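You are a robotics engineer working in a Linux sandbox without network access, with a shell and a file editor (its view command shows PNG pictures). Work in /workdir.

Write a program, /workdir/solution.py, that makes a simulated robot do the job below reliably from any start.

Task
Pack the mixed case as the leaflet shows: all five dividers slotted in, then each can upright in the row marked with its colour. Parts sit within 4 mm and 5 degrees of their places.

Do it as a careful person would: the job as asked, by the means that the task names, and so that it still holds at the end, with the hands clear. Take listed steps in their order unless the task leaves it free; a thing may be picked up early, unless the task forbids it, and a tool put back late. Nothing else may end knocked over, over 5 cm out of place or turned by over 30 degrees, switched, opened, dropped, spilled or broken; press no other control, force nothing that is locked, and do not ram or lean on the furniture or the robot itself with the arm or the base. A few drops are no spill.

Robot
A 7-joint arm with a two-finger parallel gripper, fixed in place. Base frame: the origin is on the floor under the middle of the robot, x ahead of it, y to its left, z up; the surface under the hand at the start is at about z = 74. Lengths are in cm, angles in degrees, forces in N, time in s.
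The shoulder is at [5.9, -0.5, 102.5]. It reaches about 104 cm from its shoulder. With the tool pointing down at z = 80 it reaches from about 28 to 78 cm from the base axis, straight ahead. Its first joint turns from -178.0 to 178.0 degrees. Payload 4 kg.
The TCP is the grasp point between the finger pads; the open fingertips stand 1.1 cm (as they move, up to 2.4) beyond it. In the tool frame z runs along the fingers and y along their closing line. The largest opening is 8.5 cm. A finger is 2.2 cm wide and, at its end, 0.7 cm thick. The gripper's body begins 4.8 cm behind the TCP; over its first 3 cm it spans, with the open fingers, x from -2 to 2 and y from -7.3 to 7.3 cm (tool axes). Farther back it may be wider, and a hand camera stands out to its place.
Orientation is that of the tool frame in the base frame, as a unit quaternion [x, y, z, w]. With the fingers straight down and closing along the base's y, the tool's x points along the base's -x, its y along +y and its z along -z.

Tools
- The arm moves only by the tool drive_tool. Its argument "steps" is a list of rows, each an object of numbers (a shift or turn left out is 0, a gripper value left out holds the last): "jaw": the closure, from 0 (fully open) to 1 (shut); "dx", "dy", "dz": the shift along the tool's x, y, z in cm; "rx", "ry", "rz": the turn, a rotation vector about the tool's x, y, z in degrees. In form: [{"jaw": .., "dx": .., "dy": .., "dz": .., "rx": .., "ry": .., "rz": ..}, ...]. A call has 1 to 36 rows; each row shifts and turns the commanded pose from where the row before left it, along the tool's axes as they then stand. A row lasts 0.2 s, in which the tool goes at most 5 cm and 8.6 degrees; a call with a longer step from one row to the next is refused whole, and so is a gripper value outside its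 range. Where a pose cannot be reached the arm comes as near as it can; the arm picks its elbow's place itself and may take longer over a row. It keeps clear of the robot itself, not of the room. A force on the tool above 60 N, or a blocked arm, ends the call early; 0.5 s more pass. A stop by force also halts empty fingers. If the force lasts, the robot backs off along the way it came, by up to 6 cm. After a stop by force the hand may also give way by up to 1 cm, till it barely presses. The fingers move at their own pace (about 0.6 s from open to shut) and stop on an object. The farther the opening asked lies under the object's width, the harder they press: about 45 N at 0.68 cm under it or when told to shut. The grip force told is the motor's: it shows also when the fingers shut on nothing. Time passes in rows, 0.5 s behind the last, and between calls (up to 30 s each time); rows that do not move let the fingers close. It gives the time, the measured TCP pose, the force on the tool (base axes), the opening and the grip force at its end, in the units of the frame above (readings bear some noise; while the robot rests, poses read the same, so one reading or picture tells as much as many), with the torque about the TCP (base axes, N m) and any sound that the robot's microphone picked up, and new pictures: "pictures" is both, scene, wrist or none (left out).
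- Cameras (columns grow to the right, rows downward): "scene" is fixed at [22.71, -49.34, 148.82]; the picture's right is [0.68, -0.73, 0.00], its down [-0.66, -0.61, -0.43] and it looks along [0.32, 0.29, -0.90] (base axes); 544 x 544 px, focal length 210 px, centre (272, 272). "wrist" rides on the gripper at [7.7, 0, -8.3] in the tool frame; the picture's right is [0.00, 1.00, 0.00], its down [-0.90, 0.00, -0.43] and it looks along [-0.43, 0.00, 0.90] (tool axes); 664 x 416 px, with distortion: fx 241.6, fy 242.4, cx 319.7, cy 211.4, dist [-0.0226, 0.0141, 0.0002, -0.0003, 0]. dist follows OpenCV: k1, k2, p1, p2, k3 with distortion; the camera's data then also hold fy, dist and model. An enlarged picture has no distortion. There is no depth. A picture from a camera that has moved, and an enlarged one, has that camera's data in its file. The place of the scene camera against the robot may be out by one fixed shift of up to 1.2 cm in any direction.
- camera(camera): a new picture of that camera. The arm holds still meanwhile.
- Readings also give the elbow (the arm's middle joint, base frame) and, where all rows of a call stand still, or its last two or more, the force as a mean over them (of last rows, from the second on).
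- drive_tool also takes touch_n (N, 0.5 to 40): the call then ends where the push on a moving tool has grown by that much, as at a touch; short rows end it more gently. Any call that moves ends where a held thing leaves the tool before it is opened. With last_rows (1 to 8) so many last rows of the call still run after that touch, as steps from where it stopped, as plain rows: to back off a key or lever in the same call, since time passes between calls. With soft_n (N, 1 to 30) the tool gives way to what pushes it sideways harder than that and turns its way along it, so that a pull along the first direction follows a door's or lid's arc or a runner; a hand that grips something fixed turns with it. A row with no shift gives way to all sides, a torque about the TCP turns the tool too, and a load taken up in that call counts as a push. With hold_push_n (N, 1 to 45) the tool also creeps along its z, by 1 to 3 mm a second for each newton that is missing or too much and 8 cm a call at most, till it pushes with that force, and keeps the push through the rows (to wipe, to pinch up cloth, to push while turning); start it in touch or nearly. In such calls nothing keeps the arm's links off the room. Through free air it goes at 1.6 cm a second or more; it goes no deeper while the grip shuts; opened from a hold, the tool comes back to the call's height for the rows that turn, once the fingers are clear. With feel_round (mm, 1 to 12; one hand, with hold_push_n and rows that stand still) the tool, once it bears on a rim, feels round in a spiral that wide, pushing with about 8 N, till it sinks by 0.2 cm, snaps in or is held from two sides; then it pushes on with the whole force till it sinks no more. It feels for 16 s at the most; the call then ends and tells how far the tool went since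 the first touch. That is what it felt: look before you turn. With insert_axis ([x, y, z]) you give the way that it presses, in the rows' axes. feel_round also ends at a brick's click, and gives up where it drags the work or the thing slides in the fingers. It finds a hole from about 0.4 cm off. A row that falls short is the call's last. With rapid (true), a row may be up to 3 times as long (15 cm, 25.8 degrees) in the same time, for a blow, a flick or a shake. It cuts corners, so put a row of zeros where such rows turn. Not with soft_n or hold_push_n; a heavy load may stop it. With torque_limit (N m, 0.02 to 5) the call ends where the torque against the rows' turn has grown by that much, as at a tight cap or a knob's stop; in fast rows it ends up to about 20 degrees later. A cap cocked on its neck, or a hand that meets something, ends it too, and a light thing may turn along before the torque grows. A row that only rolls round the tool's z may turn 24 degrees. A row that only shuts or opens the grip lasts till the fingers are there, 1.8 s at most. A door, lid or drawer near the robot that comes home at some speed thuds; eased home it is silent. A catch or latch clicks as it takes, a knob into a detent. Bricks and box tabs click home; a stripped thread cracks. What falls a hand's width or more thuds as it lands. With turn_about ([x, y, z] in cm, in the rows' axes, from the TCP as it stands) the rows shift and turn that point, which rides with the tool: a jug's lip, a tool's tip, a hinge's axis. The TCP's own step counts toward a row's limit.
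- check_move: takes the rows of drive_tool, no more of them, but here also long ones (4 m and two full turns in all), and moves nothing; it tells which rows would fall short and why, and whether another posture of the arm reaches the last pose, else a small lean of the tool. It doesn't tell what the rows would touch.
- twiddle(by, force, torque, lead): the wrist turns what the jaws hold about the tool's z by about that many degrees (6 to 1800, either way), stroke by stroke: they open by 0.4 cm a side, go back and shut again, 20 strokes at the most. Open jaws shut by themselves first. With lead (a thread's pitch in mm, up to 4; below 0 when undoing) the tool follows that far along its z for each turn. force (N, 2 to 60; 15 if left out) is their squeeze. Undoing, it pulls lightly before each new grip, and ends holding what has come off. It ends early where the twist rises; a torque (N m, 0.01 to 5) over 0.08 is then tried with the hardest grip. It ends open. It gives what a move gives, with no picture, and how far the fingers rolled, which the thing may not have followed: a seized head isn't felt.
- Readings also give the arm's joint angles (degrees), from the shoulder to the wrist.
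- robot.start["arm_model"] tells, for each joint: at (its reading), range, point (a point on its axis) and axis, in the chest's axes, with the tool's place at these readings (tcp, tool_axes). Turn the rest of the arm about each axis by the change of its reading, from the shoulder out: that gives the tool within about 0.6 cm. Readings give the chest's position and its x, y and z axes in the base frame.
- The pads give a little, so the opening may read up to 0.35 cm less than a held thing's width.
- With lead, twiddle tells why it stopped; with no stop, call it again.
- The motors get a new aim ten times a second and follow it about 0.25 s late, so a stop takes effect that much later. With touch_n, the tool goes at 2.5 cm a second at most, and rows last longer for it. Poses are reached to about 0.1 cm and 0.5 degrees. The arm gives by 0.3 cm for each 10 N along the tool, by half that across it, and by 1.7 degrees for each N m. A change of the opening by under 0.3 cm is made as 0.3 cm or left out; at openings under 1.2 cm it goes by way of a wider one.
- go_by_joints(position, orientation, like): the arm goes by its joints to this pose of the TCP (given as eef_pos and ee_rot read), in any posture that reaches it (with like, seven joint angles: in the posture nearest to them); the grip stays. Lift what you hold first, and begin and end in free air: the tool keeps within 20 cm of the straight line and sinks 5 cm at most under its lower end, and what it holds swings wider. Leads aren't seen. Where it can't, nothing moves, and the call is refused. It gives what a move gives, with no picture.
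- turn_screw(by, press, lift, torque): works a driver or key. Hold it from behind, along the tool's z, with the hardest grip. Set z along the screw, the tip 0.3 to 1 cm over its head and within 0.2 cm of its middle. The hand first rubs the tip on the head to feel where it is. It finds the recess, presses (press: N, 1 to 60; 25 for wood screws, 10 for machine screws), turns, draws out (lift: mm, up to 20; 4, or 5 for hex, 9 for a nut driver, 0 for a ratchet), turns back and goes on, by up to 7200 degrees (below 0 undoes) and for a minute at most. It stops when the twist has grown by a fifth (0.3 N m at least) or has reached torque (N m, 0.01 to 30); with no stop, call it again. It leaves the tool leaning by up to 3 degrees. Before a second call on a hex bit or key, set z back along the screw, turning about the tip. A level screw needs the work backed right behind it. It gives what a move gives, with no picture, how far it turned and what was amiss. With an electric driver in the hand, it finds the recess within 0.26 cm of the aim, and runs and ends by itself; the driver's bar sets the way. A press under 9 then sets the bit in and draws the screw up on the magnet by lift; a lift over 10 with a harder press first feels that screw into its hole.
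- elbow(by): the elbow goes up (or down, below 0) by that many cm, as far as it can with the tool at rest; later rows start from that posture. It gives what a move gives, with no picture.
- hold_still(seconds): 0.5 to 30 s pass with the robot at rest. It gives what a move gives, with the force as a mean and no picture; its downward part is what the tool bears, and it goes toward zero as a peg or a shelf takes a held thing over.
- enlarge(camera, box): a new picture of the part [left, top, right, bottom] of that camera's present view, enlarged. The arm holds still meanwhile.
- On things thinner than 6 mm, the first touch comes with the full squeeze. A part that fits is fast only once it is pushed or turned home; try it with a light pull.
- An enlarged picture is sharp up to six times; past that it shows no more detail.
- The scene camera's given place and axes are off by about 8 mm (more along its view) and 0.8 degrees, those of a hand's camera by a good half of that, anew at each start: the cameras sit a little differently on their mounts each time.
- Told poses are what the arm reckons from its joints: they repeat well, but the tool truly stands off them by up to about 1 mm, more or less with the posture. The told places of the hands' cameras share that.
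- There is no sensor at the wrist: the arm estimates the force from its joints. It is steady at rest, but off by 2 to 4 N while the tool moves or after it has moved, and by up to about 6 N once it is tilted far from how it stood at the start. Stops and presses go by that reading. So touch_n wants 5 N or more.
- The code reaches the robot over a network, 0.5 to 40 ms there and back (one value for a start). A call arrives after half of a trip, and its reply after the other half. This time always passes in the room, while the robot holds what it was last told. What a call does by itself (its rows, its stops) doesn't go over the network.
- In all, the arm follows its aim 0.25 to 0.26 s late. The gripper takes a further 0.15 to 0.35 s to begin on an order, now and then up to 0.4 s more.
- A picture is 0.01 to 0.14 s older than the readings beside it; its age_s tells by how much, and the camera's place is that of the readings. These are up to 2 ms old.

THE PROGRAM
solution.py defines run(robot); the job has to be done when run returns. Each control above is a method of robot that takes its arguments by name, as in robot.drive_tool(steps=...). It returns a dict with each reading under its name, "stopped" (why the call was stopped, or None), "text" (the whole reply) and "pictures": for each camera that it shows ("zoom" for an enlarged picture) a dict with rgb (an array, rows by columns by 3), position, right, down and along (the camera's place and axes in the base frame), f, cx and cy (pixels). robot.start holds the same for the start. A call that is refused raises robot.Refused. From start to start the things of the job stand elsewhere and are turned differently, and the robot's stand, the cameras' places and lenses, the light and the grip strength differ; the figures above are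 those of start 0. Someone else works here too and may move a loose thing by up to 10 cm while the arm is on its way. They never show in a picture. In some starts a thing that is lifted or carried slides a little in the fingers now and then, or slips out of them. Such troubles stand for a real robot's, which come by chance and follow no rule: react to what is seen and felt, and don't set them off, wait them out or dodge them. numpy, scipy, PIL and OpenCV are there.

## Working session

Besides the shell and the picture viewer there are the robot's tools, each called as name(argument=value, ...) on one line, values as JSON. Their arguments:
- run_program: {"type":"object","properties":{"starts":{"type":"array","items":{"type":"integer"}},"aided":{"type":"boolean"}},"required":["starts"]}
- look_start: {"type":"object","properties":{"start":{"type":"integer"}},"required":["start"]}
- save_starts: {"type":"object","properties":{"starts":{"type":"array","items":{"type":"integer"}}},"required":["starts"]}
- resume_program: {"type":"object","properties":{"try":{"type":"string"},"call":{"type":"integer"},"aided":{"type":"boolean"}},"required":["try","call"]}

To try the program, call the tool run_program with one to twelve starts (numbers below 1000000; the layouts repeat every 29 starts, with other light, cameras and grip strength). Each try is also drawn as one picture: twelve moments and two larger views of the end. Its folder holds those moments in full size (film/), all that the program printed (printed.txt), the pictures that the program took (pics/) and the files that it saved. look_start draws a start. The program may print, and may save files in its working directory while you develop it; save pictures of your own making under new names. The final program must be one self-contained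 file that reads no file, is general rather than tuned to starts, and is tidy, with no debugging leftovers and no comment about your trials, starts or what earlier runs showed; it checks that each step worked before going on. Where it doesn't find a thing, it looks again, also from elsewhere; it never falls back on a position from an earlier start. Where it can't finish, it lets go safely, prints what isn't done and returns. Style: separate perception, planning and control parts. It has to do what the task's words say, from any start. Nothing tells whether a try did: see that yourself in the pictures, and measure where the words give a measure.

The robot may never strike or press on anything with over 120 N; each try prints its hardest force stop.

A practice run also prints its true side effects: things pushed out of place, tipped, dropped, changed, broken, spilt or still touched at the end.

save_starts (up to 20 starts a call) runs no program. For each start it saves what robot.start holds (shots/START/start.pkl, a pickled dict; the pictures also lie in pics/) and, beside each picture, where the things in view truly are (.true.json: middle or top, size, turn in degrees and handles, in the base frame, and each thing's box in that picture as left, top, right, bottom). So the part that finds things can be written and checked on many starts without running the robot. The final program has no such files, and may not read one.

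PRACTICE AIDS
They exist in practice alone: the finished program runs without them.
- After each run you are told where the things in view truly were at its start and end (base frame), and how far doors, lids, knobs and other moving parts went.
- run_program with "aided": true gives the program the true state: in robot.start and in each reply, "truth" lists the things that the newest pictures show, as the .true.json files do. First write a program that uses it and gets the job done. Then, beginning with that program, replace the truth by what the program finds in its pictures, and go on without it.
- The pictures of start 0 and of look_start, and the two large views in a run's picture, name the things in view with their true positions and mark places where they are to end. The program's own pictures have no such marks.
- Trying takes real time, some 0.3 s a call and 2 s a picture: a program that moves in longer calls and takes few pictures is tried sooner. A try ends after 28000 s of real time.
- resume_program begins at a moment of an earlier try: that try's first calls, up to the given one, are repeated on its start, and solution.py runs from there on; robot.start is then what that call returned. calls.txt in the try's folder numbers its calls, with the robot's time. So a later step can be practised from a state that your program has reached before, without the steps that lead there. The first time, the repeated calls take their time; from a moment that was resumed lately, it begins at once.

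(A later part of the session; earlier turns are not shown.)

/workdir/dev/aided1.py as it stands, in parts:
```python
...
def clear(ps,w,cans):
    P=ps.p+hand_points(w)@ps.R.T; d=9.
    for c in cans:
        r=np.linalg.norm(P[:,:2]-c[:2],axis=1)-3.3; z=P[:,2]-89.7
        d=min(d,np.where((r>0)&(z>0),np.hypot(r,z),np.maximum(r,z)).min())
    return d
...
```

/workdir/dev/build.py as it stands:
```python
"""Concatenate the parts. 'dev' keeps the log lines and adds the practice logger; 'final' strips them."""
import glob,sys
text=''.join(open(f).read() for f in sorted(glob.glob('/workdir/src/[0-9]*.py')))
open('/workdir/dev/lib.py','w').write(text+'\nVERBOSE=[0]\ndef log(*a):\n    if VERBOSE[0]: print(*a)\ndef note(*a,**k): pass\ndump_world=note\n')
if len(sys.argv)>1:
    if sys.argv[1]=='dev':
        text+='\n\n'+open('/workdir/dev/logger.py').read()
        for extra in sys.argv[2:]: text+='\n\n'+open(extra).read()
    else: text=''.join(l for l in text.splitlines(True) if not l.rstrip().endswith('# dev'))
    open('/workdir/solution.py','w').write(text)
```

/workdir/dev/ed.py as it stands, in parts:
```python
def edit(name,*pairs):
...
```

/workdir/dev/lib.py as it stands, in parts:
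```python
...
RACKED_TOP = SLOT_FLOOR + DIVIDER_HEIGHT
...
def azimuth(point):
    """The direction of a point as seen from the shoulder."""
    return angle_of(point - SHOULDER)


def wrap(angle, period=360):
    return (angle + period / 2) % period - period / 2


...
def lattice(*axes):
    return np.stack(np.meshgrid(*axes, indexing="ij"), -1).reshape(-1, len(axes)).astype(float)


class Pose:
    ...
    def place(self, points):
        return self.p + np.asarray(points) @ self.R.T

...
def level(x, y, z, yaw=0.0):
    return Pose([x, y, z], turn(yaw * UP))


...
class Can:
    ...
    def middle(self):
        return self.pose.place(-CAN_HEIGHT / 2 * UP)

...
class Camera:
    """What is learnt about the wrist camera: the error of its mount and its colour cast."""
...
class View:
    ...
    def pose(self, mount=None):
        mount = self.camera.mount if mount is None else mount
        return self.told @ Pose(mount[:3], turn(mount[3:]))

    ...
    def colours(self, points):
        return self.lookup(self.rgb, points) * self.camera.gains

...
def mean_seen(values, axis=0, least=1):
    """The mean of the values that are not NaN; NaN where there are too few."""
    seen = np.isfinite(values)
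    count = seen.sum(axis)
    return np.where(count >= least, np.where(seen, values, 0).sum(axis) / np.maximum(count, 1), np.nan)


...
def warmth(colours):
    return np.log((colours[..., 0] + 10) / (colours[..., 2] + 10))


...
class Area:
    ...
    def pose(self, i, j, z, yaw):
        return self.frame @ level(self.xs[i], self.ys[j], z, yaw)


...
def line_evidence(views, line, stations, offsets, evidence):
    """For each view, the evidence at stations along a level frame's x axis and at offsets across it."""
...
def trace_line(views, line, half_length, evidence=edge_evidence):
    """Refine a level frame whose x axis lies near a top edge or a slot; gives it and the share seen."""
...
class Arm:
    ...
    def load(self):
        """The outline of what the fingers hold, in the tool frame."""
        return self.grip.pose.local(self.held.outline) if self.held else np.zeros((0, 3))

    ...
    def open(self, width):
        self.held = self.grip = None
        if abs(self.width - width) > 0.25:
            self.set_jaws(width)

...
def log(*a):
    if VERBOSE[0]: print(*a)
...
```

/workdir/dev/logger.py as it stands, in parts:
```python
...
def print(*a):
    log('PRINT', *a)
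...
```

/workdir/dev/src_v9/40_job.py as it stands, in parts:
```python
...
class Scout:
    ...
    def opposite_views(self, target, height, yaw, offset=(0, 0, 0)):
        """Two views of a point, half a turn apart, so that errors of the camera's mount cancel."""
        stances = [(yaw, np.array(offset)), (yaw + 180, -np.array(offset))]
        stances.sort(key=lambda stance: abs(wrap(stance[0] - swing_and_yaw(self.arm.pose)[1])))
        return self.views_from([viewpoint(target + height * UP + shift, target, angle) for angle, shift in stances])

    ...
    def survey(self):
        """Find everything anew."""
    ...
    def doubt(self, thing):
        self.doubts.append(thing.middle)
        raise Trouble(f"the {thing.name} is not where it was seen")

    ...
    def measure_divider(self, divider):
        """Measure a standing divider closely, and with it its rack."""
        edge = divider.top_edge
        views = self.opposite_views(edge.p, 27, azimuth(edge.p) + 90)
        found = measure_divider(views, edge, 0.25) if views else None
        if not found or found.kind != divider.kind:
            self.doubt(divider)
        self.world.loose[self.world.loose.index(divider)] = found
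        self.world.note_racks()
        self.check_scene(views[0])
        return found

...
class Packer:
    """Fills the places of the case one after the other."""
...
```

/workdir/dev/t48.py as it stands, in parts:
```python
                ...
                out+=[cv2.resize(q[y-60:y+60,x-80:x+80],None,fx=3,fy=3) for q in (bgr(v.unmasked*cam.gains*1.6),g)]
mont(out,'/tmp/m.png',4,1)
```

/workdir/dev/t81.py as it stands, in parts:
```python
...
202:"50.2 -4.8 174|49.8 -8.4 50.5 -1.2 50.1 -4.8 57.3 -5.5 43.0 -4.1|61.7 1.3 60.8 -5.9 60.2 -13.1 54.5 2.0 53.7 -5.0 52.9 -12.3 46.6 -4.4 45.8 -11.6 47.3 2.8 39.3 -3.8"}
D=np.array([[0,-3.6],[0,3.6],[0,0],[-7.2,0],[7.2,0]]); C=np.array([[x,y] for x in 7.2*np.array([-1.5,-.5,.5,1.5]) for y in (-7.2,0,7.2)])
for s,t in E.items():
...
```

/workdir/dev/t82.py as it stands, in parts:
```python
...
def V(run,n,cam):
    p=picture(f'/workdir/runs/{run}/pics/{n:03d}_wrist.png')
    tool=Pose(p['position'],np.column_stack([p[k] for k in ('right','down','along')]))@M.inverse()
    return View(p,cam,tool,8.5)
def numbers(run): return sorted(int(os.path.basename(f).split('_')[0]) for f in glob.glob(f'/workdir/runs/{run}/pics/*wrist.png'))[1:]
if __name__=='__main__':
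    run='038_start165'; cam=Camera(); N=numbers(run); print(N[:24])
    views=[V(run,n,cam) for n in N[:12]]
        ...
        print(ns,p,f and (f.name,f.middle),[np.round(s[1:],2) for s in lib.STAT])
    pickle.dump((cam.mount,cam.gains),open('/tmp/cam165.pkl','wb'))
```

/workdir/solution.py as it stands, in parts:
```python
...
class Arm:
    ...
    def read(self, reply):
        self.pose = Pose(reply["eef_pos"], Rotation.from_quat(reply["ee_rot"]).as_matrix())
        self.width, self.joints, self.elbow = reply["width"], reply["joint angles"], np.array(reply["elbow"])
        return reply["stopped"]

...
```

```bash
cd /workdir/dev; cat > t83.py <<'EOF'
from t82 import *
cam=Camera(); cam.mount,cam.gains=pickle.load(open('/tmp/cam165.pkl','rb'))
views=[V('038_start165',n,cam) for n in (52,55)]
line,share=trace_line(views,level(26.1,45.3,RACKED_TOP,45),10)
st=np.arange(-16,16.1,1.0)
print(np.round(line_evidence(views,line,st,np.zeros(1),edge_evidence)[...,0],1))
pts=line.place(lattice(st,[-0.6,0,0.6],[0])).reshape(-1,3,3)
l,m,r=np.clip(warmth(np.moveaxis([v.colours(pts) for v in views],2,0)),-0.5,0.6)
print(np.round(mean_seen(m-np.minimum(l,r)),1)); print(np.round(mean_seen(m),1))
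# label views
T=[]
for s in (78,177,202,190):
    run=f'038_start{s}'
    for n in numbers(run):
        c=json.load(open(f'/workdir/runs/{run}/pics/{n:03d}_wrist.json'))
        if abs(c['position'][2]-108)<0.6 and c['along'][2]>-0.93 and n>120:
            last=n; 
            im=cv2.imread(f'/workdir/runs/{run}/pics/{n:03d}_wrist.png'); cv2.putText(im,f'{s} {n}',(5,25),0,0.8,(0,255,255),2); T.append(im); break
T+=[np.zeros_like(T[0])]*(4-len(T))
cv2.imwrite('/tmp/m.png',np.vstack([np.hstack(T[:2]),np.hstack(T[2:])]))
EOF
python3 t83.py
```

```text
[[0.  0.  0.  0.1 0.2 0.2 0.4 0.4 0.5 0.1 0.8 0.8 0.9 0.9 0.9 0.9 0.5 0.9 0.9 0.9 0.9 0.9 1.  0.9 0.9 0.9 0.8 0.9 0.8 0.8 0.  0.  0. ]
 [0.  0.  0.  0.2 0.2 0.2 0.5 0.5 0.6 0.5 0.6 0.7 0.9 0.9 0.9 0.9 0.5 0.9 0.9 0.9 0.9 0.9 1.  1.  1.  1.  1.  0.9 1.  0.9 0.  0.  0. ]]
[ 0.   0.   0.1  0.4  0.3  0.4  0.4  0.4  0.4  0.3  0.2 -0.1 -0.1 -0.1 -0.1 -0.1  0.  -0.1 -0.1 -0.1 -0.1 -0.1  0.4  0.4  0.5  0.5  0.5  0.5  0.5  0.5  0.   0.  -0. ]
[-0.1 -0.3 -0.3  0.   0.   0.   0.1  0.1  0.1  0.1  0.3  0.5  0.4  0.5  0.4  0.4  0.6  0.4  0.4  0.4  0.4  0.4  0.4  0.3  0.3  0.3  0.3  0.2  0.2  0.2 -0.3 -0.3 -0.3]
```

View /tmp/m.png

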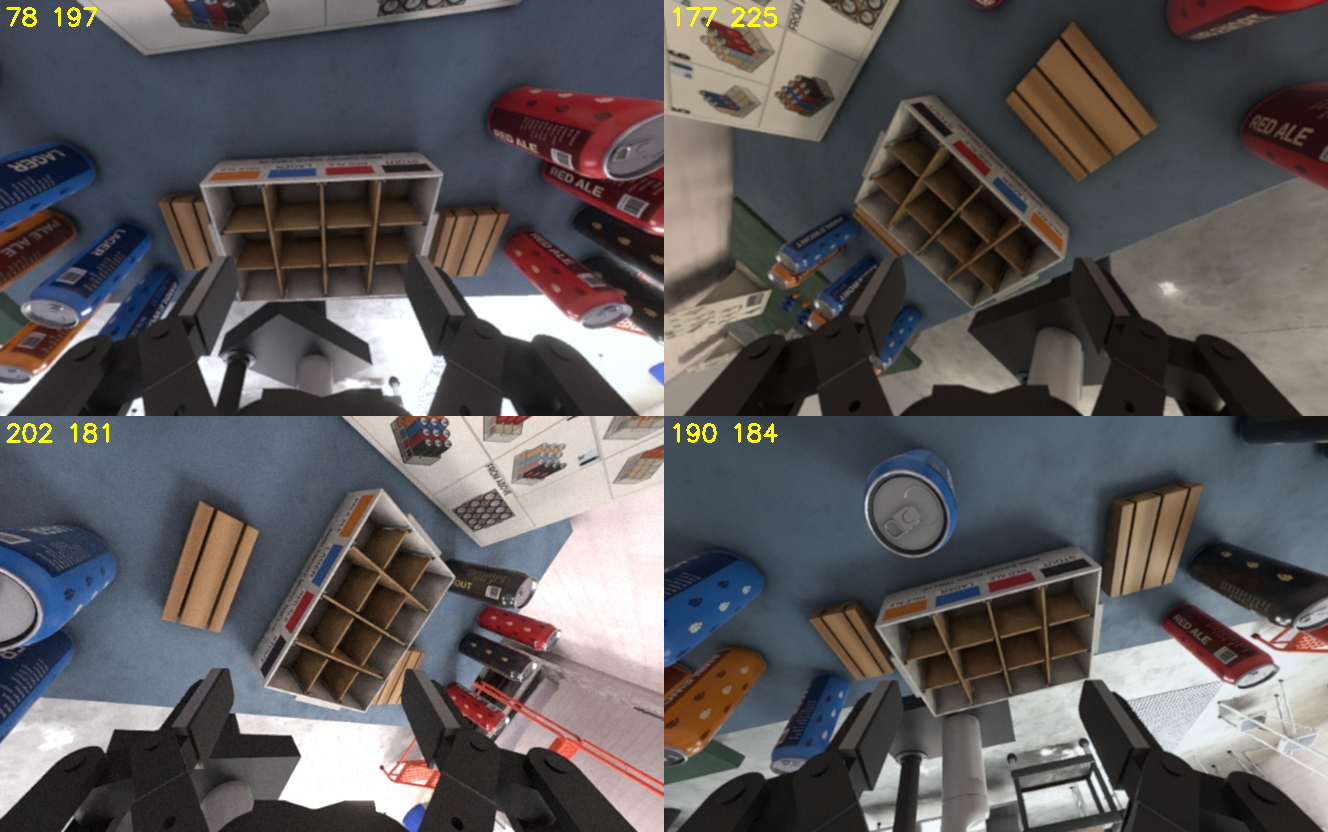

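```bash
cd /workdir/dev; cat > tmp_e.py <<'EOF'
from ed import edit
edit('40_job.py',
 (('        """Measure a standing divider closely, and with it its rack."""','        self.world.loose[self.world.loose.index(divider)] = found'),
 '''        """Measure a standing divider and with it its rack, from straight above or failing that from its sides."""
        edge = divider.top_edge
        for aside in (0, 3):
            views = self.opposite_views(edge.p, 27, azimuth(edge.p) + 90, aside * edge.R[:, 1])
            found = measure_divider(views, edge, 0.25) if views else None
            if found and found.kind == divider.kind:
                break
        else:
            self.doubt(divider)
'''))
EOF
python3 tmp_e.py; cat > t84.py <<'EOF'
from t82 import *
cam=Camera(); cam.mount,cam.gains=pickle.load(open('/tmp/cam165.pkl','rb'))
for ns in ((146,),(148,),(146,148)):
    lib.STAT.clear(); f=measure_divider([V('038_start165',n,cam) for n in ns],level(26.1,45.3,RACKED_TOP,45),0.25); print(ns,f and (f.name,f.middle),[np.round(s[1:],2) for s in lib.STAT])
EOF
python3 t84.py; cat > /tmp/aside.py <<'EOF'
def _run(robot):
    p=Packer(robot); s=p.scout; s.survey(); w=p.world
    for d in [t for t in w.loose if isinstance(t,Divider)][:4]:
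        e=d.top_edge; out=[]
        for aside in (0,3):
            f=measure_divider(s.opposite_views(e.p,27,azimuth(e.p)+90,aside*e.R[:,1]),e,0.25); out.append(f and (f.kind,f.middle[:2].round(2).tolist(),round(wrap(f.pose.yaw,180),1)))
        log('RESULT',d.kind,out)
EOF
python3 build.py dev /tmp/aside.py
```

```text
(146,) None [array([0.93, 0.  , 0.42])]
(148,) ('long divider', array([26.13, 45.27, 78.3 ])) [array([0.89, 0.61, 0.99])]
(146, 148) ('long divider', array([26.04, 45.29, 78.3 ])) [array([0.89, 0.59, 0.93])]
```

run_program(starts=[165,177], aided=true)

```text
start 165: the program ran to its end; ended at 143 s after 75 calls; force stops 0; side effects: none; picture: runs/039_start165/film.png
truly, at the start (base frame, cm): can case middle [41.5, 33.2, 77.9], turned -43.0 degrees; long divider middle [23.7, 47.7, 78.3], turned 45.0 degrees; long divider middle [26.1, 45.3, 78.3], turned 45.0 degrees; short divider middle [53.3, 13.9, 78.3], turned 48.0 degrees; short divider middle [55.8, 11.7, 78.3], turned 48.0 degrees; short divider middle [58.3, 9.4, 78.3], turned 48.0 degrees; pale ale can middle [-2.7, 54.1, 81.8], turned -93.0 degrees; pale ale can middle [9.6, 64.2, 81.8], turned -123.0 degrees; pale ale can middle [28.2, 78.4, 81.8], turned 134.0 degrees; lager can middle [9.9, 45.5, 81.8], turned 62.0 degrees; lager can middle [16.0, 54.2, 81.8], turned -85.0 degrees; lager can middle [22.9, 65.9, 81.8], turned -105.0 degrees; red ale can middle [63.4, 3.3, 81.8], turned -57.0 degrees; red ale can middle [74.2, 14.4, 81.8], turned 36.0 degrees; red ale can middle [71.1, 27.1, 81.8], turned 65.0 degrees; stout can middle [71.0, -13.5, 81.8], turned -71.0 degrees
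truly, at the end (base frame, cm): can case middle [41.5, 33.2, 77.9], turned -43.0 degrees; long divider middle [23.7, 47.7, 78.3], turned 45.0 degrees; long divider middle [26.1, 45.3, 78.3], turned 45.0 degrees; short divider middle [53.3, 13.9, 78.3], turned 48.0 degrees; short divider middle [55.8, 11.7, 78.3], turned 48.0 degrees; short divider middle [58.3, 9.4, 78.3], turned 48.0 degrees; pale ale can middle [-2.7, 54.1, 81.8], turned -93.0 degrees; pale ale can middle [9.6, 64.2, 81.8], turned -123.0 degrees; pale ale can middle [28.2, 78.4, 81.8], turned 134.0 degrees; lager can middle [9.9, 45.5, 81.8], turned 62.0 degrees; lager can middle [16.0, 54.2, 81.8], turned -85.0 degrees; lager can middle [22.9, 65.9, 81.8], turned -105.0 degrees; red ale can middle [63.4, 3.3, 81.8], turned -57.0 degrees; red ale can middle [74.2, 14.4, 81.8], turned 36.0 degrees; red ale can middle [71.1, 27.1, 81.8], turned 65.0 degrees; stout can middle [71.0, -13.5, 81.8], turned -71.0 degrees

start 177: the program ran to its end; ended at 105 s after 59 calls; force stops 0; side effects: none; picture: runs/039_start177/film.png
truly, at the start (base frame, cm): can case middle [42.2, -7.2, 77.9], turned 4.0 degrees; long divider middle [49.8, 14.6, 78.3], turned 0.0 degrees; long divider middle [49.8, 11.2, 78.3], turned 0.0 degrees; short divider middle [42.0, -27.6, 78.3], turned 1.0 degrees; short divider middle [42.0, -31.0, 78.3], turned 1.0 degrees; short divider middle [42.1, -34.4, 78.3], turned 1.0 degrees; pale ale can middle [26.9, 42.9, 81.8], turned 57.0 degrees; pale ale can middle [44.1, 42.9, 81.8], turned 2.0 degrees; pale ale can middle [57.7, 35.3, 81.8], turned -43.0 degrees; lager can middle [28.4, 33.0, 81.8], turned -85.0 degrees; lager can middle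 [45.8, 29.0, 81.8], turned -4.0 degrees; lager can middle [57.4, 24.0, 81.8], turned 32.0 degrees; red ale can middle [27.7, -43.8, 81.8], turned -68.0 degrees; red ale can middle [42.0, -44.3, 81.8], turned -133.0 degrees; red ale can middle [60.0, -32.2, 81.8], turned 43.0 degrees; stout can middle [32.9, -54.3, 81.8], turned 172.0 degrees
truly, at the end (base frame, cm): can case middle [42.2, -7.2, 77.9], turned 4.0 degrees; long divider middle [49.8, 14.6, 78.3], turned 0.0 degrees; long divider middle [49.8, 11.2, 78.3], turned 0.0 degrees; short divider middle [42.0, -27.6, 78.3], turned 1.0 degrees; short divider middle [42.0, -31.0, 78.3], turned 1.0 degrees; short divider middle [42.1, -34.4, 78.3], turned 1.0 degrees; pale ale can middle [26.9, 42.9, 81.8], turned 57.0 degrees; pale ale can middle [44.1, 42.9, 81.8], turned 2.0 degrees; pale ale can middle [57.7, 35.3, 81.8], turned -43.0 degrees; lager can middle [28.4, 33.0, 81.8], turned -85.0 degrees; lager can middle [45.8, 29.0, 81.8], turned -4.0 degrees; lager can middle [57.4, 24.0, 81.8], turned 32.0 degrees; red ale can middle [27.7, -43.8, 81.8], turned -68.0 degrees; red ale can middle [42.0, -44.3, 81.8], turned -133.0 degrees; red ale can middle [60.0, -32.2, 81.8], turned 43.0 degrees; stout can middle [32.9, -54.3, 81.8], turned 172.0 degrees
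```

```bash
cd /workdir; grep -h RESULT runs/039_start*/log.txt | cut -c1-200; rm -rf dev/src_v10; cp -r src dev/src_v10; python3 dev/build.py final; awk 'length>120' solution.py; python3 -c "import solution; print('ok')"; cp solution.py dev/solution_040.py; diff dev/solution_038.py solution.py; grep -n "#" solution.py | grep -v "# ====\|# ----" | cut -c1-150; grep -n -i "print(\|open(\|truth\|start\b" solution.py | grep -v "start\.\|start,\|start)\|start =\|= start\|start\[\| start " | cut -c1-140
```

```text
 51 RESULT short [('short', [55.65, 11.74], 48.2), ('short', [55.58, 11.74], 48.2)]
 59 RESULT long [('long', [23.6, 47.65], 45.1), ('long', [23.59, 47.66], 45.1)]
 67 RESULT short [('short', [53.03, 14.07], 48.4), ('short', [53.04, 14.12], 48.3)]
 75 RESULT long [('long', [25.99, 45.27], 45.1), ('long', [26.0, 45.26], 45.2)]
 34 RESULT short [('short', [42.09, -31.0], 1.4), ('short', [42.14, -31.01], 1.4)]
 42 RESULT short [('short', [42.18, -34.4], 1.4), ('short', [42.23, -34.4], 1.5)]
 51 RESULT long [('long', [49.91, 14.62], 0.3), ('long', [49.91, 14.65], 0.3)]
 59 RESULT short [('short', [42.01, -27.6], 1.4), ('short', [42.11, -27.53], 1.5)]
ok
2160c2160
<         """Measure a standing divider closely, and with it its rack."""
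---
>         """Measure a standing divider and with it its rack, from straight above or failing that from its sides."""
2162,2164c2162,2167
<         views = self.opposite_views(edge.p, 27, azimuth(edge.p) + 90)
<         found = measure_divider(views, edge, 0.25) if views else None
<         if not found or found.kind != divider.kind:
---
>         for aside in (0, 3):
>             views = self.opposite_views(edge.p, 27, azimuth(edge.p) + 90, aside * edge.R[:, 1])
>             found = measure_divider(views, edge, 0.25) if views else None
>             if found and found.kind == divider.kind:
>                 break
>         else:
20:# Geometry
35:# Where the notches lie along a divider, and whether they open upwards (1) or downwards (-1).
37:# Places in the case in the leaflet's order: kind, x, y and turn in the case's frame.
278:# Perception
1026:# Planning
1047:        self.facing = 0.0  # the direction in which the table lies
1052:        self.attempts = []  # the tool poses at which a grip has been tried
1257:PIVOT = 2.3 * UP  # the point of the tool about which a divider swivels between the pads
1421:    squeeze: float = 0.0  # the opening to ask for
1422:    slide: float = MAX_SLIDE  # the room to leave under the thing in case it slides
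1423:    raising: Pose = Pose()  # how the closing fingers turn the thing, in its own frame
1424:    grazing: bool = False  # whether the fingertips go down onto what the thing lies on
1529:    yaws: range = None  # for a can: the turns about its axis that the tool may have there
1530:    focus: np.ndarray = None  # a point that the camera had best be near
1531:    rack: Rack = None  # the rack in whose slot it lies
1532:    place: Place = None  # the place in the case that it fills
1547:    way: str = "carry"  # or, for a divider, "tip" or "push"
1548:    swivel: float = 0.0  # how far a tipped divider turns between the pads
1777:# Control
1928:# The job
1932:# Where to search, in the frame that faces the table: two corners and the step.
928:    def near(self, point, start=None):
941:        if start:
1910:    def open(self, width):
1952:        arm.open(MAX_OPENING)
2236:                print(f"Looking again: {trouble}.")
2250:        print(f"Not packed: {', '.join(left)}." if left else "The case is packed.")
2376:        arm.open(grip.opening)
2396:            arm.open(grip.opening)
2440:        self.arm.open(self.arm.grip.release)
```

run_program(starts=[204,207,209,211,213,215,220,223,229,230])

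```text
start 204: the program ran to its end; ended at 740 s after 351 calls; force stops 0; side effects: none; picture: runs/040_start204/film.png
truly, at the start (base frame, cm): can case middle [50.1, -6.1, 77.9], turned -172.0 degrees; long divider middle [49.7, 16.2, 78.3], turned -14.0 degrees; long divider middle [48.9, 12.9, 78.3], turned -14.0 degrees; short divider middle [45.5, -22.5, 78.3], turned -1.0 degrees; short divider middle [45.4, -25.9, 78.3], turned -1.0 degrees; short divider middle [45.4, -29.3, 78.3], turned -1.0 degrees; pale ale can middle [34.2, 40.8, 81.8], turned -102.0 degrees; pale ale can middle [44.2, 42.7, 81.8], turned 125.0 degrees; pale ale can middle [58.4, 43.7, 81.8], turned 39.0 degrees; lager can middle [34.9, 30.3, 81.8], turned -117.0 degrees; lager can middle [50.3, 31.5, 81.8], turned -84.0 degrees; lager can middle [71.6, 25.6, 81.8], turned 155.0 degrees; red ale can middle [32.5, -45.0, 81.8], turned 21.0 degrees; red ale can middle [45.8, -37.0, 81.8], turned -112.0 degrees; red ale can middle [67.4, -35.8, 81.8], turned 4.0 degrees; stout can middle [34.7, -56.2, 81.8], turned 164.0 degrees
truly, at the end (base frame, cm): can case middle [50.1, -5.8, 77.9], turned -172.0 degrees; long divider middle [49.6, -2.3, 77.9], turned 8.0 degrees; long divider middle [50.5, -9.4, 77.9], turned 8.0 degrees; short divider middle [50.0, -5.9, 77.9], turned -82.0 degrees; short divider middle [42.9, -6.9, 77.9], turned -82.0 degrees; short divider middle [57.1, -4.9, 77.9], turned -82.0 degrees; pale ale can middle [59.7, 2.8, 82.2], turned -154.0 degrees; pale ale can middle [60.6, -4.4, 82.2], turned 42.0 degrees; pale ale can middle [61.7, -11.4, 82.2], turned 1.0 degrees; lager can middle [52.7, 1.8, 82.2], turned -124.0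 degrees; lager can middle [53.7, -5.3, 82.2], turned -121.0 degrees; lager can middle [54.5, -12.5, 82.2], turned 149.0 degrees; red ale can middle [47.4, -13.5, 82.2], turned 14.0 degrees; red ale can middle [46.4, -6.3, 82.2], turned -119.0 degrees; red ale can middle [45.6, 1.0, 82.2], turned -3.0 degrees; stout can middle [39.2, -7.2, 82.2], turned 157.0 degrees
The case is packed.

start 207: the program ran to its end; ended at 736 s after 350 calls; force stops 0; side effects: none; picture: runs/040_start207/film.png
truly, at the start (base frame, cm): can case middle [44.0, 2.6, 77.9], turned -95.0 degrees; long divider middle [44.5, 29.8, 78.3], turned 5.0 degrees; long divider middle [44.8, 26.5, 78.3], turned 5.0 degrees; short divider middle [45.5, -17.4, 78.3], turned 0.0 degrees; short divider middle [45.5, -20.8, 78.3], turned 0.0 degrees; short divider middle [45.5, -24.2, 78.3], turned 0.0 degrees; pale ale can middle [34.1, 51.9, 81.8], turned -123.0 degrees; pale ale can middle [46.3, 49.5, 81.8], turned -19.0 degrees; pale ale can middle [76.2, 41.7, 81.8], turned 16.0 degrees; lager can middle [30.6, 37.2, 81.8], turned 149.0 degrees; lager can middle [44.8, 39.3, 81.8], turned 97.0 degrees; lager can middle [65.2, 29.9, 81.8], turned 75.0 degrees; red ale can middle [33.7, -31.9, 81.8], turned -159.0 degrees; red ale can middle [63.9, -10.3, 81.8], turned 109.0 degrees; red ale can middle [66.9, -26.0, 81.8], turned -28.0 degrees; stout can middle [34.2, -43.3, 81.8], turned -74.0 degrees
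truly, at the end (base frame, cm): can case middle [43.9, 2.2, 77.9], turned -95.0 degrees; long divider middle [40.4, 2.5, 77.9], turned 85.0 degrees; long divider middle [47.5, 1.9, 77.9], turned 85.0 degrees; short divider middle [43.9, 2.2, 77.9], turned -5.0 degrees; short divider middle [43.4, -5.0, 77.9], turned -5.0 degrees; short divider middle [44.5, 9.4, 77.9], turned -5.0 degrees; pale ale can middle [52.0, 12.5, 82.2], turned -128.0 degrees; pale ale can middle [44.9, 12.9, 82.2], turned -24.0 degrees; pale ale can middle [37.8, 13.5, 82.2], turned -63.0 degrees; lager can middle [51.4, 5.3, 82.2], turned 144.0 degrees; lager can middle [44.3, 6.0, 82.2], turned 92.0 degrees; lager can middle [37.2, 6.5, 82.2], turned 70.0 degrees; red ale can middle [50.9, -1.9, 82.2], turned -119.0 degrees; red ale can middle [43.8, -1.5, 82.2], turned 105.0 degrees; red ale can middle [36.4, -0.8, 82.2], turned -33.0 degrees; stout can middle [50.1, -9.1, 82.2], turned -79.0 degrees
The case is packed.

start 209: the program ran to its end; ended at 728 s after 347 calls; force stops 0; side effects: none; picture: runs/040_start209/film.png
truly, at the start (base frame, cm): can case middle [41.8, -2.3, 77.9], turned -92.0 degrees; long divider middle [46.2, 20.9, 78.3], turned 1.0 degrees; long divider middle [46.3, 17.5, 78.3], turned 1.0 degrees; short divider middle [49.8, -25.0, 78.3], turned -2.0 degrees; short divider middle [49.7, -28.4, 78.3], turned -2.0 degrees; short divider middle [49.6, -31.8, 78.3], turned -2.0 degrees; pale ale can middle [35.2, 52.3, 81.8], turned 58.0 degrees; pale ale can middle [36.6, 40.5, 81.8], turned 89.0 degrees; pale ale can middle [58.9, 41.3, 81.8], turned 43.0 degrees; lager can middle [38.2, 29.5, 81.8], turned -107.0 degrees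; lager can middle [54.1, 31.2, 81.8], turned -83.0 degrees; lager can middle [62.4, 4.3, 81.8], turned 94.0 degrees; red ale can middle [37.3, -43.1, 81.8], turned -80.0 degrees; red ale can middle [60.1, -47.4, 81.8], turned 70.0 degrees; red ale can middle [68.1, -29.9, 81.8], turned -151.0 degrees; stout can middle [37.4, -57.0, 81.8], turned 12.0 degrees
truly, at the end (base frame, cm): can case middle [41.8, -2.9, 77.9], turned -92.0 degrees; long divider middle [38.2, -2.8, 77.9], turned 88.0 degrees; long divider middle [45.4, -3.0, 77.9], turned 88.0 degrees; short divider middle [41.8, -3.0, 77.9], turned -2.0 degrees; short divider middle [41.5, -10.2, 77.9], turned -2.0 degrees; short divider middle [42.1, 4.3, 77.9], turned -2.0 degrees; pale ale can middle [42.2, 7.9, 82.2], turned 57.0 degrees; pale ale can middle [49.5, 7.7, 82.2], turned 87.0 degrees; pale ale can middle [35.0, 8.1, 82.2], turned 56.0 degrees; lager can middle [48.9, 0.2, 82.2], turned -109.0 degrees; lager can middle [34.7, 0.9, 82.2], turned -85.0 degrees; lager can middle [41.8, 0.7, 82.2], turned 92.0 degrees; red ale can middle [48.7, -6.6, 82.2], turned -83.0 degrees; red ale can middle [34.4, -6.5, 82.2], turned 143.0 degrees; red ale can middle [41.7, -6.6, 82.2], turned -153.0 degrees; stout can middle [34.3, -13.6, 82.2], turned 10.0 degrees
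The case is packed.

start 211: the program ran to its end; ended at 777 s after 377 calls; force stops 0; side effects: none; picture: runs/040_start211/film.png
truly, at the start (base frame, cm): can case middle [48.4, -2.1, 77.9], turned -83.0 degrees; long divider middle [50.5, 21.9, 78.3], turned 0.0 degrees; long divider middle [50.5, 18.5, 78.3], turned 0.0 degrees; short divider middle [51.0, -23.8, 78.3], turned -11.0 degrees; short divider middle [50.4, -27.1, 78.3], turned -11.0 degrees; short divider middle [49.8, -30.4, 78.3], turned -11.0 degrees; pale ale can middle [39.7, 40.2, 81.8], turned 77.0 degrees; pale ale can middle [50.0, 40.5, 81.8], turned -45.0 degrees; pale ale can middle [62.0, 36.4, 81.8], turned -155.0 degrees; lager can middle [50.4, 53.5, 81.8], turned -120.0 degrees; lager can middle [41.3, 29.6, 81.8], turned -101.0 degrees; lager can middle [67.7, 5.0, 81.8], turned 4.0 degrees; red ale can middle [39.7, -39.7, 81.8], turned -74.0 degrees; red ale can middle [51.5, -42.1, 81.8], turned -120.0 degrees; red ale can middle [66.2, -35.4, 81.8], turned -174.0 degrees; stout can middle [38.6, -59.1, 81.8], turned -174.0 degrees
truly, at the end (base frame, cm): can case middle [47.9, -2.4, 77.9], turned -83.0 degrees; long divider middle [44.4, -2.8, 77.9], turned -83.0 degrees; long divider middle [51.4, -1.9, 77.9], turned -83.0 degrees; short divider middle [47.9, -2.4, 77.9], turned 7.0 degrees; short divider middle [48.8, -9.5, 77.9], turned 7.0 degrees; short divider middle [47.0, 4.8, 77.9], turned 7.0 degrees; pale ale can middle [53.5, 9.3, 82.2], turned 25.0 degrees; pale ale can middle [46.4, 8.3, 82.2], turned -38.0 degrees; pale ale can middle [39.3, 7.5, 82.2], turned -132.0 degrees; lager can middle [40.2, 0.3, 82.2], turned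 -128.0 degrees; lager can middle [54.5, 2.2, 82.2], turned -108.0 degrees; lager can middle [47.4, 1.3, 82.2], turned -4.0 degrees; red ale can middle [41.1, -6.8, 82.2], turned -82.0 degrees; red ale can middle [48.3, -5.9, 82.2], turned -128.0 degrees; red ale can middle [55.3, -5.0, 82.2], turned 178.0 degrees; stout can middle [42.1, -14.0, 82.2], turned 179.0 degrees
Looking again: the red can slipped out of the fingers.
The case is packed.

start 213: the program ran to its end; ended at 931 s after 489 calls; force stops 0; side effects: none; picture: runs/040_start213/film.png
truly, at the start (base frame, cm): can case middle [41.0, -2.3, 77.9], turned -89.0 degrees; long divider middle [48.5, 20.7, 78.3], turned -2.0 degrees; long divider middle [48.3, 17.3, 78.3], turned -2.0 degrees; short divider middle [42.1, -22.2, 78.3], turned -4.0 degrees; short divider middle [41.9, -25.6, 78.3], turned -4.0 degrees; short divider middle [41.6, -29.0, 78.3], turned -4.0 degrees; pale ale can middle [29.6, 46.9, 81.8], turned -10.0 degrees; pale ale can middle [47.0, 41.4, 81.8], turned -35.0 degrees; pale ale can middle [70.8, 38.7, 81.8], turned -92.0 degrees; lager can middle [28.6, 31.3, 81.8], turned -48.0 degrees; lager can middle [39.7, 29.3, 81.8], turned -107.0 degrees; lager can middle [60.7, 29.1, 81.8], turned -109.0 degrees; red ale can middle [29.5, -37.0, 81.8], turned 98.0 degrees; red ale can middle [41.1, -37.6, 81.8], turned -151.0 degrees; red ale can middle [58.9, -26.6, 81.8], turned 4.0 degrees; stout can middle [30.1, -52.4, 81.8], turned -79.0 degrees
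truly, at the end (base frame, cm): can case middle [40.7, -2.5, 77.9], turned -88.0 degrees; long divider middle [37.1, -2.6, 77.9], turned -88.0 degrees; long divider middle [44.2, -2.4, 77.9], turned -88.0 degrees; short divider middle [40.7, -2.5, 77.9], turned 2.0 degrees; short divider middle [40.9, -9.7, 77.9], turned 2.0 degrees; short divider middle [40.5, 4.7, 77.9], turned 1.0 degrees; pale ale can middle [47.4, 8.6, 82.2], turned -9.0 degrees; pale ale can middle [40.3, 8.3, 82.2], turned -34.0 degrees; pale ale can middle [33.1, 8.0, 82.2], turned -28.0 degrees; lager can middle [47.6, 1.3, 82.2], turned -47.0 degrees; lager can middle [40.5, 1.1, 82.2], turned -106.0 degrees; lager can middle [33.4, 0.9, 82.2], turned -106.0 degrees; red ale can middle [47.8, -5.8, 82.2], turned 97.0 degrees; red ale can middle [40.7, -6.1, 82.2], turned -149.0 degrees; red ale can middle [33.6, -6.4, 82.2], turned 5.0 degrees; stout can middle [40.9, -13.2, 82.2], turned -77.0 degrees
Looking again: the orange can slipped out of the fingers.
Looking again: the red can slipped out of the fingers.
Looking again: the black can slipped out of the fingers.
Looking again: the black can slipped out of the fingers.
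The case is packed.

start 215: the program ran to its end; ended at 790 s after 359 calls; force stops 0; side effects: none; picture: runs/040_start215/film.png
truly, at the start (base frame, cm): can case middle [46.0, -1.1, 77.9], turned 92.0 degrees; long divider middle [50.5, 21.9, 78.3], turned 0.0 degrees; long divider middle [50.5, 18.5, 78.3], turned 0.0 degrees; short divider middle [52.2, -22.6, 78.3], turned 2.0 degrees; short divider middle [52.4, -26.0, 78.3], turned 2.0 degrees; short divider middle [52.5, -29.4, 78.3], turned 2.0 degrees; pale ale can middle [48.8, 51.8, 81.8], turned 174.0 degrees; pale ale can middle [42.0, 42.3, 81.8], turned -16.0 degrees; pale ale can middle [61.4, 42.2, 81.8], turned 48.0 degrees; lager can middle [39.2, 31.9, 81.8], turned -122.0 degrees; lager can middle [51.8, 29.8, 81.8], turned -95.0 degrees; lager can middle [67.6, 27.5, 81.8], turned -85.0 degrees; red ale can middle [44.9, -37.3, 81.8], turned -88.0 degrees; red ale can middle [72.7, -33.7, 81.8], turned 124.0 degrees; red ale can middle [68.9, -9.5, 81.8], turned -30.0 degrees; stout can middle [38.3, -51.2, 81.8], turned 150.0 degrees
truly, at the end (base frame, cm): can case middle [45.8, -1.0, 77.9], turned 92.0 degrees; long divider middle [42.2, -1.1, 77.9], turned -88.0 degrees; long divider middle [49.4, -0.9, 77.9], turned -88.0 degrees; short divider middle [45.7, -1.0, 77.9], turned 2.0 degrees; short divider middle [46.1, -8.2, 77.9], turned 2.0 degrees; short divider middle [45.5, 6.2, 77.9], turned 2.0 degrees; pale ale can middle [46.1, -11.8, 82.2], turned 177.0 degrees; pale ale can middle [53.2, -11.6, 82.2], turned -15.0 degrees; pale ale can middle [39.0, -12.0, 82.2], turned 50.0 degrees; lager can middle [53.0, -4.2, 82.2], turned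 -165.0 degrees; lager can middle [45.8, -4.5, 82.2], turned -93.0 degrees; lager can middle [38.6, -4.8, 82.2], turned -83.0 degrees; red ale can middle [52.9, 2.9, 82.2], turned -86.0 degrees; red ale can middle [38.4, 2.4, 82.2], turned 127.0 degrees; red ale can middle [45.7, 2.8, 82.2], turned -28.0 degrees; stout can middle [52.6, 10.0, 82.2], turned 151.0 degrees
The case is packed.

start 220: the program ran to its end; ended at 731 s after 350 calls; force stops 0; side effects: none; picture: runs/040_start220/film.png
truly, at the start (base frame, cm): can case middle [41.1, -6.7, 77.9], turned -94.0 degrees; long divider middle [40.5, 16.9, 78.3], turned 0.0 degrees; long divider middle [40.5, 13.5, 78.3], turned 0.0 degrees; short divider middle [37.9, -28.5, 78.3], turned 2.0 degrees; short divider middle [38.0, -31.9, 78.3], turned 2.0 degrees; short divider middle [38.1, -35.3, 78.3], turned 2.0 degrees; pale ale can middle [26.3, 48.9, 81.8], turned 63.0 degrees; pale ale can middle [42.9, 37.0, 81.8], turned -10.0 degrees; pale ale can middle [55.6, 47.0, 81.8], turned 56.0 degrees; lager can middle [28.9, 32.7, 81.8], turned -65.0 degrees; lager can middle [45.7, 24.7, 81.8], turned -122.0 degrees; lager can middle [58.2, 26.6, 81.8], turned 29.0 degrees; red ale can middle [33.3, -45.6, 81.8], turned -79.0 degrees; red ale can middle [58.4, -44.3, 81.8], turned 7.0 degrees; red ale can middle [47.6, -44.4, 81.8], turned -128.0 degrees; stout can middle [40.0, -60.0, 81.8], turned 56.0 degrees
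truly, at the end (base frame, cm): can case middle [41.0, -7.1, 77.9], turned -93.0 degrees; long divider middle [37.4, -6.9, 77.9], turned 87.0 degrees; long divider middle [44.6, -7.3, 77.9], turned 87.0 degrees; short divider middle [41.0, -7.1, 77.9], turned -3.0 degrees; short divider middle [40.6, -14.3, 77.9], turned -3.0 degrees; short divider middle [41.4, 0.0, 77.9], turned -3.0 degrees; pale ale can middle [41.6, 3.8, 82.2], turned 60.0 degrees; pale ale can middle [48.8, 3.4, 82.2], turned -14.0 degrees; pale ale can middle [34.5, 4.1, 82.2], turned 68.0 degrees; lager can middle [48.5, -3.8, 82.2], turned -69.0 degrees; lager can middle [41.2, -3.5, 82.2], turned -126.0 degrees; lager can middle [34.0, -3.2, 82.2], turned 26.0 degrees; red ale can middle [48.0, -11.1, 82.2], turned -83.0 degrees; red ale can middle [33.5, -10.4, 82.2], turned 3.0 degrees; red ale can middle [40.7, -10.8, 82.2], turned -131.0 degrees; stout can middle [40.5, -18.0, 82.2], turned 37.0 degrees
The case is packed.

start 223: the program ran to its end; ended at 751 s after 362 calls; force stops 0; side effects: none; picture: runs/040_start223/film.png
truly, at the start (base frame, cm): can case middle [41.5, 33.2, 77.9], turned -43.0 degrees; long divider middle [23.7, 47.7, 78.3], turned 45.0 degrees; long divider middle [26.1, 45.3, 78.3], turned 45.0 degrees; short divider middle [53.3, 13.9, 78.3], turned 48.0 degrees; short divider middle [55.8, 11.7, 78.3], turned 48.0 degrees; short divider middle [58.3, 9.4, 78.3], turned 48.0 degrees; pale ale can middle [-2.7, 54.1, 81.8], turned -93.0 degrees; pale ale can middle [9.6, 64.2, 81.8], turned -123.0 degrees; pale ale can middle [28.2, 78.4, 81.8], turned 134.0 degrees; lager can middle [9.9, 45.5, 81.8], turned 62.0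 degrees; lager can middle [16.0, 54.2, 81.8], turned -85.0 degrees; lager can middle [22.9, 65.9, 81.8], turned -105.0 degrees; red ale can middle [63.4, 3.3, 81.8], turned -57.0 degrees; red ale can middle [74.2, 14.4, 81.8], turned 36.0 degrees; red ale can middle [71.1, 27.1, 81.8], turned 65.0 degrees; stout can middle [71.0, -13.5, 81.8], turned -71.0 degrees
truly, at the end (base frame, cm): can case middle [41.4, 33.8, 77.9], turned -43.0 degrees; long divider middle [38.9, 31.2, 77.9], turned -43.0 degrees; long divider middle [43.9, 36.5, 77.9], turned -43.0 degrees; short divider middle [41.4, 33.8, 77.9], turned 47.0 degrees; short divider middle [46.7, 29.0, 77.9], turned 47.0 degrees; short divider middle [36.1, 38.7, 77.9], turned 47.0 degrees; pale ale can middle [28.6, 36.0, 82.2], turned -92.0 degrees; pale ale can middle [33.3, 41.1, 82.2], turned -121.0 degrees; pale ale can middle [38.5, 46.5, 82.2], turned 152.0 degrees; lager can middle [33.8, 31.0, 82.2], turned 64.0 degrees; lager can middle [38.8, 36.4, 82.2], turned -82.0 degrees; lager can middle [43.7, 41.6, 82.2], turned -103.0 degrees; red ale can middle [39.1, 26.2, 82.2], turned -55.0 degrees; red ale can middle [44.1, 31.4, 82.2], turned 68.0 degrees; red ale can middle [49.0, 36.7, 82.2], turned 87.0 degrees; stout can middle [44.5, 21.1, 82.2], turned -69.0 degrees
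The case is packed.

start 229: the program ran to its end; ended at 808 s after 394 calls; force stops 0; side effects: none; picture: runs/040_start229/film.png
truly, at the start (base frame, cm): can case middle [43.5, 3.0, 77.9], turned -93.0 degrees; long divider middle [45.2, 27.4, 78.3], turned 11.0 degrees; long divider middle [45.8, 24.1, 78.3], turned 11.0 degrees; short divider middle [47.7, -17.2, 78.3], turned 2.0 degrees; short divider middle [47.8, -20.6, 78.3], turned 2.0 degrees; short divider middle [47.9, -24.0, 78.3], turned 2.0 degrees; pale ale can middle [34.2, 51.4, 81.8], turned 52.0 degrees; pale ale can middle [49.6, 37.4, 81.8], turned -123.0 degrees; pale ale can middle [69.5, 52.6, 81.8], turned -173.0 degrees; lager can middle [37.0, 41.4, 81.8], turned 9.0 degrees; lager can middle [63.1, 12.2, 81.8], turned 5.0 degrees; lager can middle [71.9, 39.2, 81.8], turned -161.0 degrees; red ale can middle [29.5, -25.6, 81.8], turned 85.0 degrees; red ale can middle [47.7, -32.4, 81.8], turned -119.0 degrees; red ale can middle [62.2, -4.7, 81.8], turned 18.0 degrees; stout can middle [35.7, -37.9, 81.8], turned 164.0 degrees
truly, at the end (base frame, cm): can case middle [43.4, 3.0, 77.9], turned -93.0 degrees; long divider middle [39.8, 3.2, 77.9], turned 87.0 degrees; long divider middle [47.0, 2.9, 77.9], turned 88.0 degrees; short divider middle [43.4, 3.1, 77.9], turned -3.0 degrees; short divider middle [43.1, -4.1, 77.9], turned -3.0 degrees; short divider middle [43.7, 10.3, 77.9], turned -3.0 degrees; pale ale can middle [43.8, 13.7, 82.2], turned 50.0 degrees; pale ale can middle [51.0, 13.4, 82.2], turned -127.0 degrees; pale ale can middle [36.6, 14.1, 82.2], turned 94.0 degrees; lager can middle [50.6, 6.3, 82.2], turned 8.0 degrees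; lager can middle [43.4, 6.7, 82.2], turned -2.0 degrees; lager can middle [36.3, 7.0, 82.2], turned -149.0 degrees; red ale can middle [50.4, -0.8, 82.2], turned 128.0 degrees; red ale can middle [43.2, -0.6, 82.2], turned -121.0 degrees; red ale can middle [35.9, -0.2, 82.2], turned 16.0 degrees; stout can middle [50.2, -8.0, 82.2], turned 161.0 degrees
Looking again: the short divider slipped out of the fingers.
The case is packed.

start 230: the program ran to its end; ended at 755 s after 364 calls; force stops 0; side effects: none; picture: runs/040_start230/film.png
truly, at the start (base frame, cm): can case middle [40.8, -7.9, 77.9], turned -87.0 degrees; long divider middle [46.4, 15.9, 78.3], turned -7.0 degrees; long divider middle [46.0, 12.5, 78.3], turned -7.0 degrees; short divider middle [47.6, -29.8, 78.3], turned -4.0 degrees; short divider middle [47.4, -33.2, 78.3], turned -4.0 degrees; short divider middle [47.1, -36.6, 78.3], turned -4.0 degrees; pale ale can middle [32.7, 35.6, 81.8], turned -115.0 degrees; pale ale can middle [48.1, 39.2, 81.8], turned 14.0 degrees; pale ale can middle [63.6, 42.0, 81.8], turned 120.0 degrees; lager can middle [34.8, 25.9, 81.8], turned -112.0 degrees; lager can middle [49.5, 24.7, 81.8], turned -118.0 degrees; lager can middle [61.2, 28.4, 81.8], turned -97.0 degrees; red ale can middle [33.5, -47.9, 81.8], turned -145.0 degrees; red ale can middle [64.5, -8.2, 81.8], turned 134.0 degrees; red ale can middle [57.8, -45.2, 81.8], turned -104.0 degrees; stout can middle [32.8, -58.8, 81.8], turned -96.0 degrees
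truly, at the end (base frame, cm): can case middle [40.7, -7.4, 77.9], turned -86.0 degrees; long divider middle [37.1, -7.6, 77.9], turned -86.0 degrees; long divider middle [44.3, -7.1, 77.9], turned -86.0 degrees; short divider middle [41.3, -14.5, 77.9], turned 4.0 degrees; short divider middle [40.2, -0.3, 77.9], turned 4.0 degrees; short divider middle [40.7, -7.4, 77.9], turned 4.0 degrees; pale ale can middle [47.2, 3.9, 82.2], turned -172.0 degrees; pale ale can middle [39.9, 3.5, 82.2], turned 19.0 degrees; pale ale can middle [32.6, 2.7, 82.2], turned 65.0 degrees; lager can middle [47.7, -3.2, 82.2], turned -108.0 degrees; lager can middle [40.4, -3.8, 82.2], turned -113.0 degrees; lager can middle [33.3, -4.5, 82.2], turned -93.0 degrees; red ale can middle [48.3, -10.4, 82.2], turned -140.0 degrees; red ale can middle [40.9, -11.0, 82.2], turned 138.0 degrees; red ale can middle [33.7, -11.6, 82.2], turned -100.0 degrees; stout can middle [48.6, -17.4, 82.2], turned -92.0 degrees
The case is packed.
```

```bash
cd /workdir/dev; python3 - <<'EOF'
s=open('t81.py').read(); i=s.index('E={'); j=s.index('D=np.array')
E='''E={204:"50.1 -5.8 -172|49.6 -2.3 50.5 -9.4 50.0 -5.9 42.9 -6.9 57.1 -4.9|59.7 2.8 60.6 -4.4 61.7 -11.4 52.7 1.8 53.7 -5.3 54.5 -12.5 47.4 -13.5 46.4 -6.3 45.6 1.0 39.2 -7.2",
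207:"43.9 2.2 -95|40.4 2.5 47.5 1.9 43.9 2.2 43.4 -5.0 44.5 9.4|52.0 12.5 44.9 12.9 37.8 13.5 51.4 5.3 44.3 6.0 37.2 6.5 50.9 -1.9 43.8 -1.5 36.4 -0.8 50.1 -9.1",
209:"41.8 -2.9 -92|38.2 -2.8 45.4 -3.0 41.8 -3.0 41.5 -10.2 42.1 4.3|42.2 7.9 49.5 7.7 35.0 8.1 48.9 0.2 34.7 0.9 41.8 0.7 48.7 -6.6 34.4 -6.5 41.7 -6.6 34.3 -13.6",
211:"47.9 -2.4 -83|44.4 -2.8 51.4 -1.9 47.9 -2.4 48.8 -9.5 47.0 4.8|53.5 9.3 46.4 8.3 39.3 7.5 40.2 0.3 54.5 2.2 47.4 1.3 41.1 -6.8 48.3 -5.9 55.3 -5.0 42.1 -14.0",
213:"40.7 -2.5 -88|37.1 -2.6 44.2 -2.4 40.7 -2.5 40.9 -9.7 40.5 4.7|47.4 8.6 40.3 8.3 33.1 8.0 47.6 1.3 40.5 1.1 33.4 0.9 47.8 -5.8 40.7 -6.1 33.6 -6.4 40.9 -13.2",
215:"45.8 -1.0 92|42.2 -1.1 49.4 -0.9 45.7 -1.0 46.1 -8.2 45.5 6.2|46.1 -11.8 53.2 -11.6 39.0 -12.0 53.0 -4.2 45.8 -4.5 38.6 -4.8 52.9 2.9 38.4 2.4 45.7 2.8 52.6 10.0",
220:"41.0 -7.1 -93|37.4 -6.9 44.6 -7.3 41.0 -7.1 40.6 -14.3 41.4 0.0|41.6 3.8 48.8 3.4 34.5 4.1 48.5 -3.8 41.2 -3.5 34.0 -3.2 48.0 -11.1 33.5 -10.4 40.7 -10.8 40.5 -18.0",
223:"41.4 33.8 -43|38.9 31.2 43.9 36.5 41.4 33.8 46.7 29.0 36.1 38.7|28.6 36.0 33.3 41.1 38.5 46.5 33.8 31.0 38.8 36.4 43.7 41.6 39.1 26.2 44.1 31.4 49.0 36.7 44.5 21.1",
229:"43.4 3.0 -93|39.8 3.2 47.0 2.9 43.4 3.1 43.1 -4.1 43.7 10.3|43.8 13.7 51.0 13.4 36.6 14.1 50.6 6.3 43.4 6.7 36.3 7.0 50.4 -0.8 43.2 -0.6 35.9 -0.2 50.2 -8.0",
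230:"40.7 -7.4 -86|37.1 -7.6 44.3 -7.1 41.3 -14.5 40.2 -0.3 40.7 -7.4|47.2 3.9 39.9 3.5 32.6 2.7 47.7 -3.2 40.4 -3.8 33.3 -4.5 48.3 -10.4 40.9 -11.0 33.7 -11.6 48.6 -17.4"}
'''
exec(s[:i]+E+s[j:])
import glob,cv2,os,json
T=[];L=[]
for s in E:
    F=sorted(glob.glob(f'/workdir/runs/040_start{s}/pics/*wrist.png'),key=lambda f:int(os.path.basename(f).split('_')[0]))
    im=cv2.resize(cv2.imread(F[-1])[0:330,130:520],(312,264)); cv2.putText(im,str(s),(5,25),0,0.8,(0,255,255),2); T.append(im)
    for f in F:
        c=json.load(open(f[:-4]+'.json'))
        if abs(c['position'][2]-108)<0.6 and c['along'][2]>-0.93 and int(os.path.basename(f)[:3])>120: break
    L.append(cv2.resize(cv2.imread(f)[20:350,130:520],(312,264)))
cv2.imwrite('/tmp/ends.png',np.vstack([np.hstack(x) for x in (L[:5],T[:5],L[5:],T[5:])]))
EOF
cmp ../solution.py ../runs/040_start204/solution.py && echo "solution.py is the tested file"
```

```text
204 dividers mm 1.6 cans mm 2.2 rows [0 0 0 1 1 1 2 2 2 3]
207 dividers mm 0.9 cans mm 2.4 rows [0 0 0 1 1 1 2 2 2 3]
209 dividers mm 1.1 cans mm 3.2 rows [0 0 0 1 1 1 2 2 2 3]
211 dividers mm 0.9 cans mm 2.1 rows [0 0 0 1 1 1 2 2 2 3]
213 dividers mm 1.0 cans mm 2.2 rows [0 0 0 1 1 1 2 2 2 3]
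215 dividers mm 1.0 cans mm 2.3 rows [0 0 0 1 1 1 2 2 2 3]
220 dividers mm 0.9 cans mm 1.6 rows [0 0 0 1 1 1 2 2 2 3]
223 dividers mm 0.8 cans mm 2.0 rows [0 0 0 1 1 1 2 2 2 3]
229 dividers mm 1.1 cans mm 1.9 rows [0 0 0 1 1 1 2 2 2 3]
230 dividers mm 1.0 cans mm 2.5 rows [0 0 0 1 1 1 2 2 2 3]
solution.py is the tested file
```

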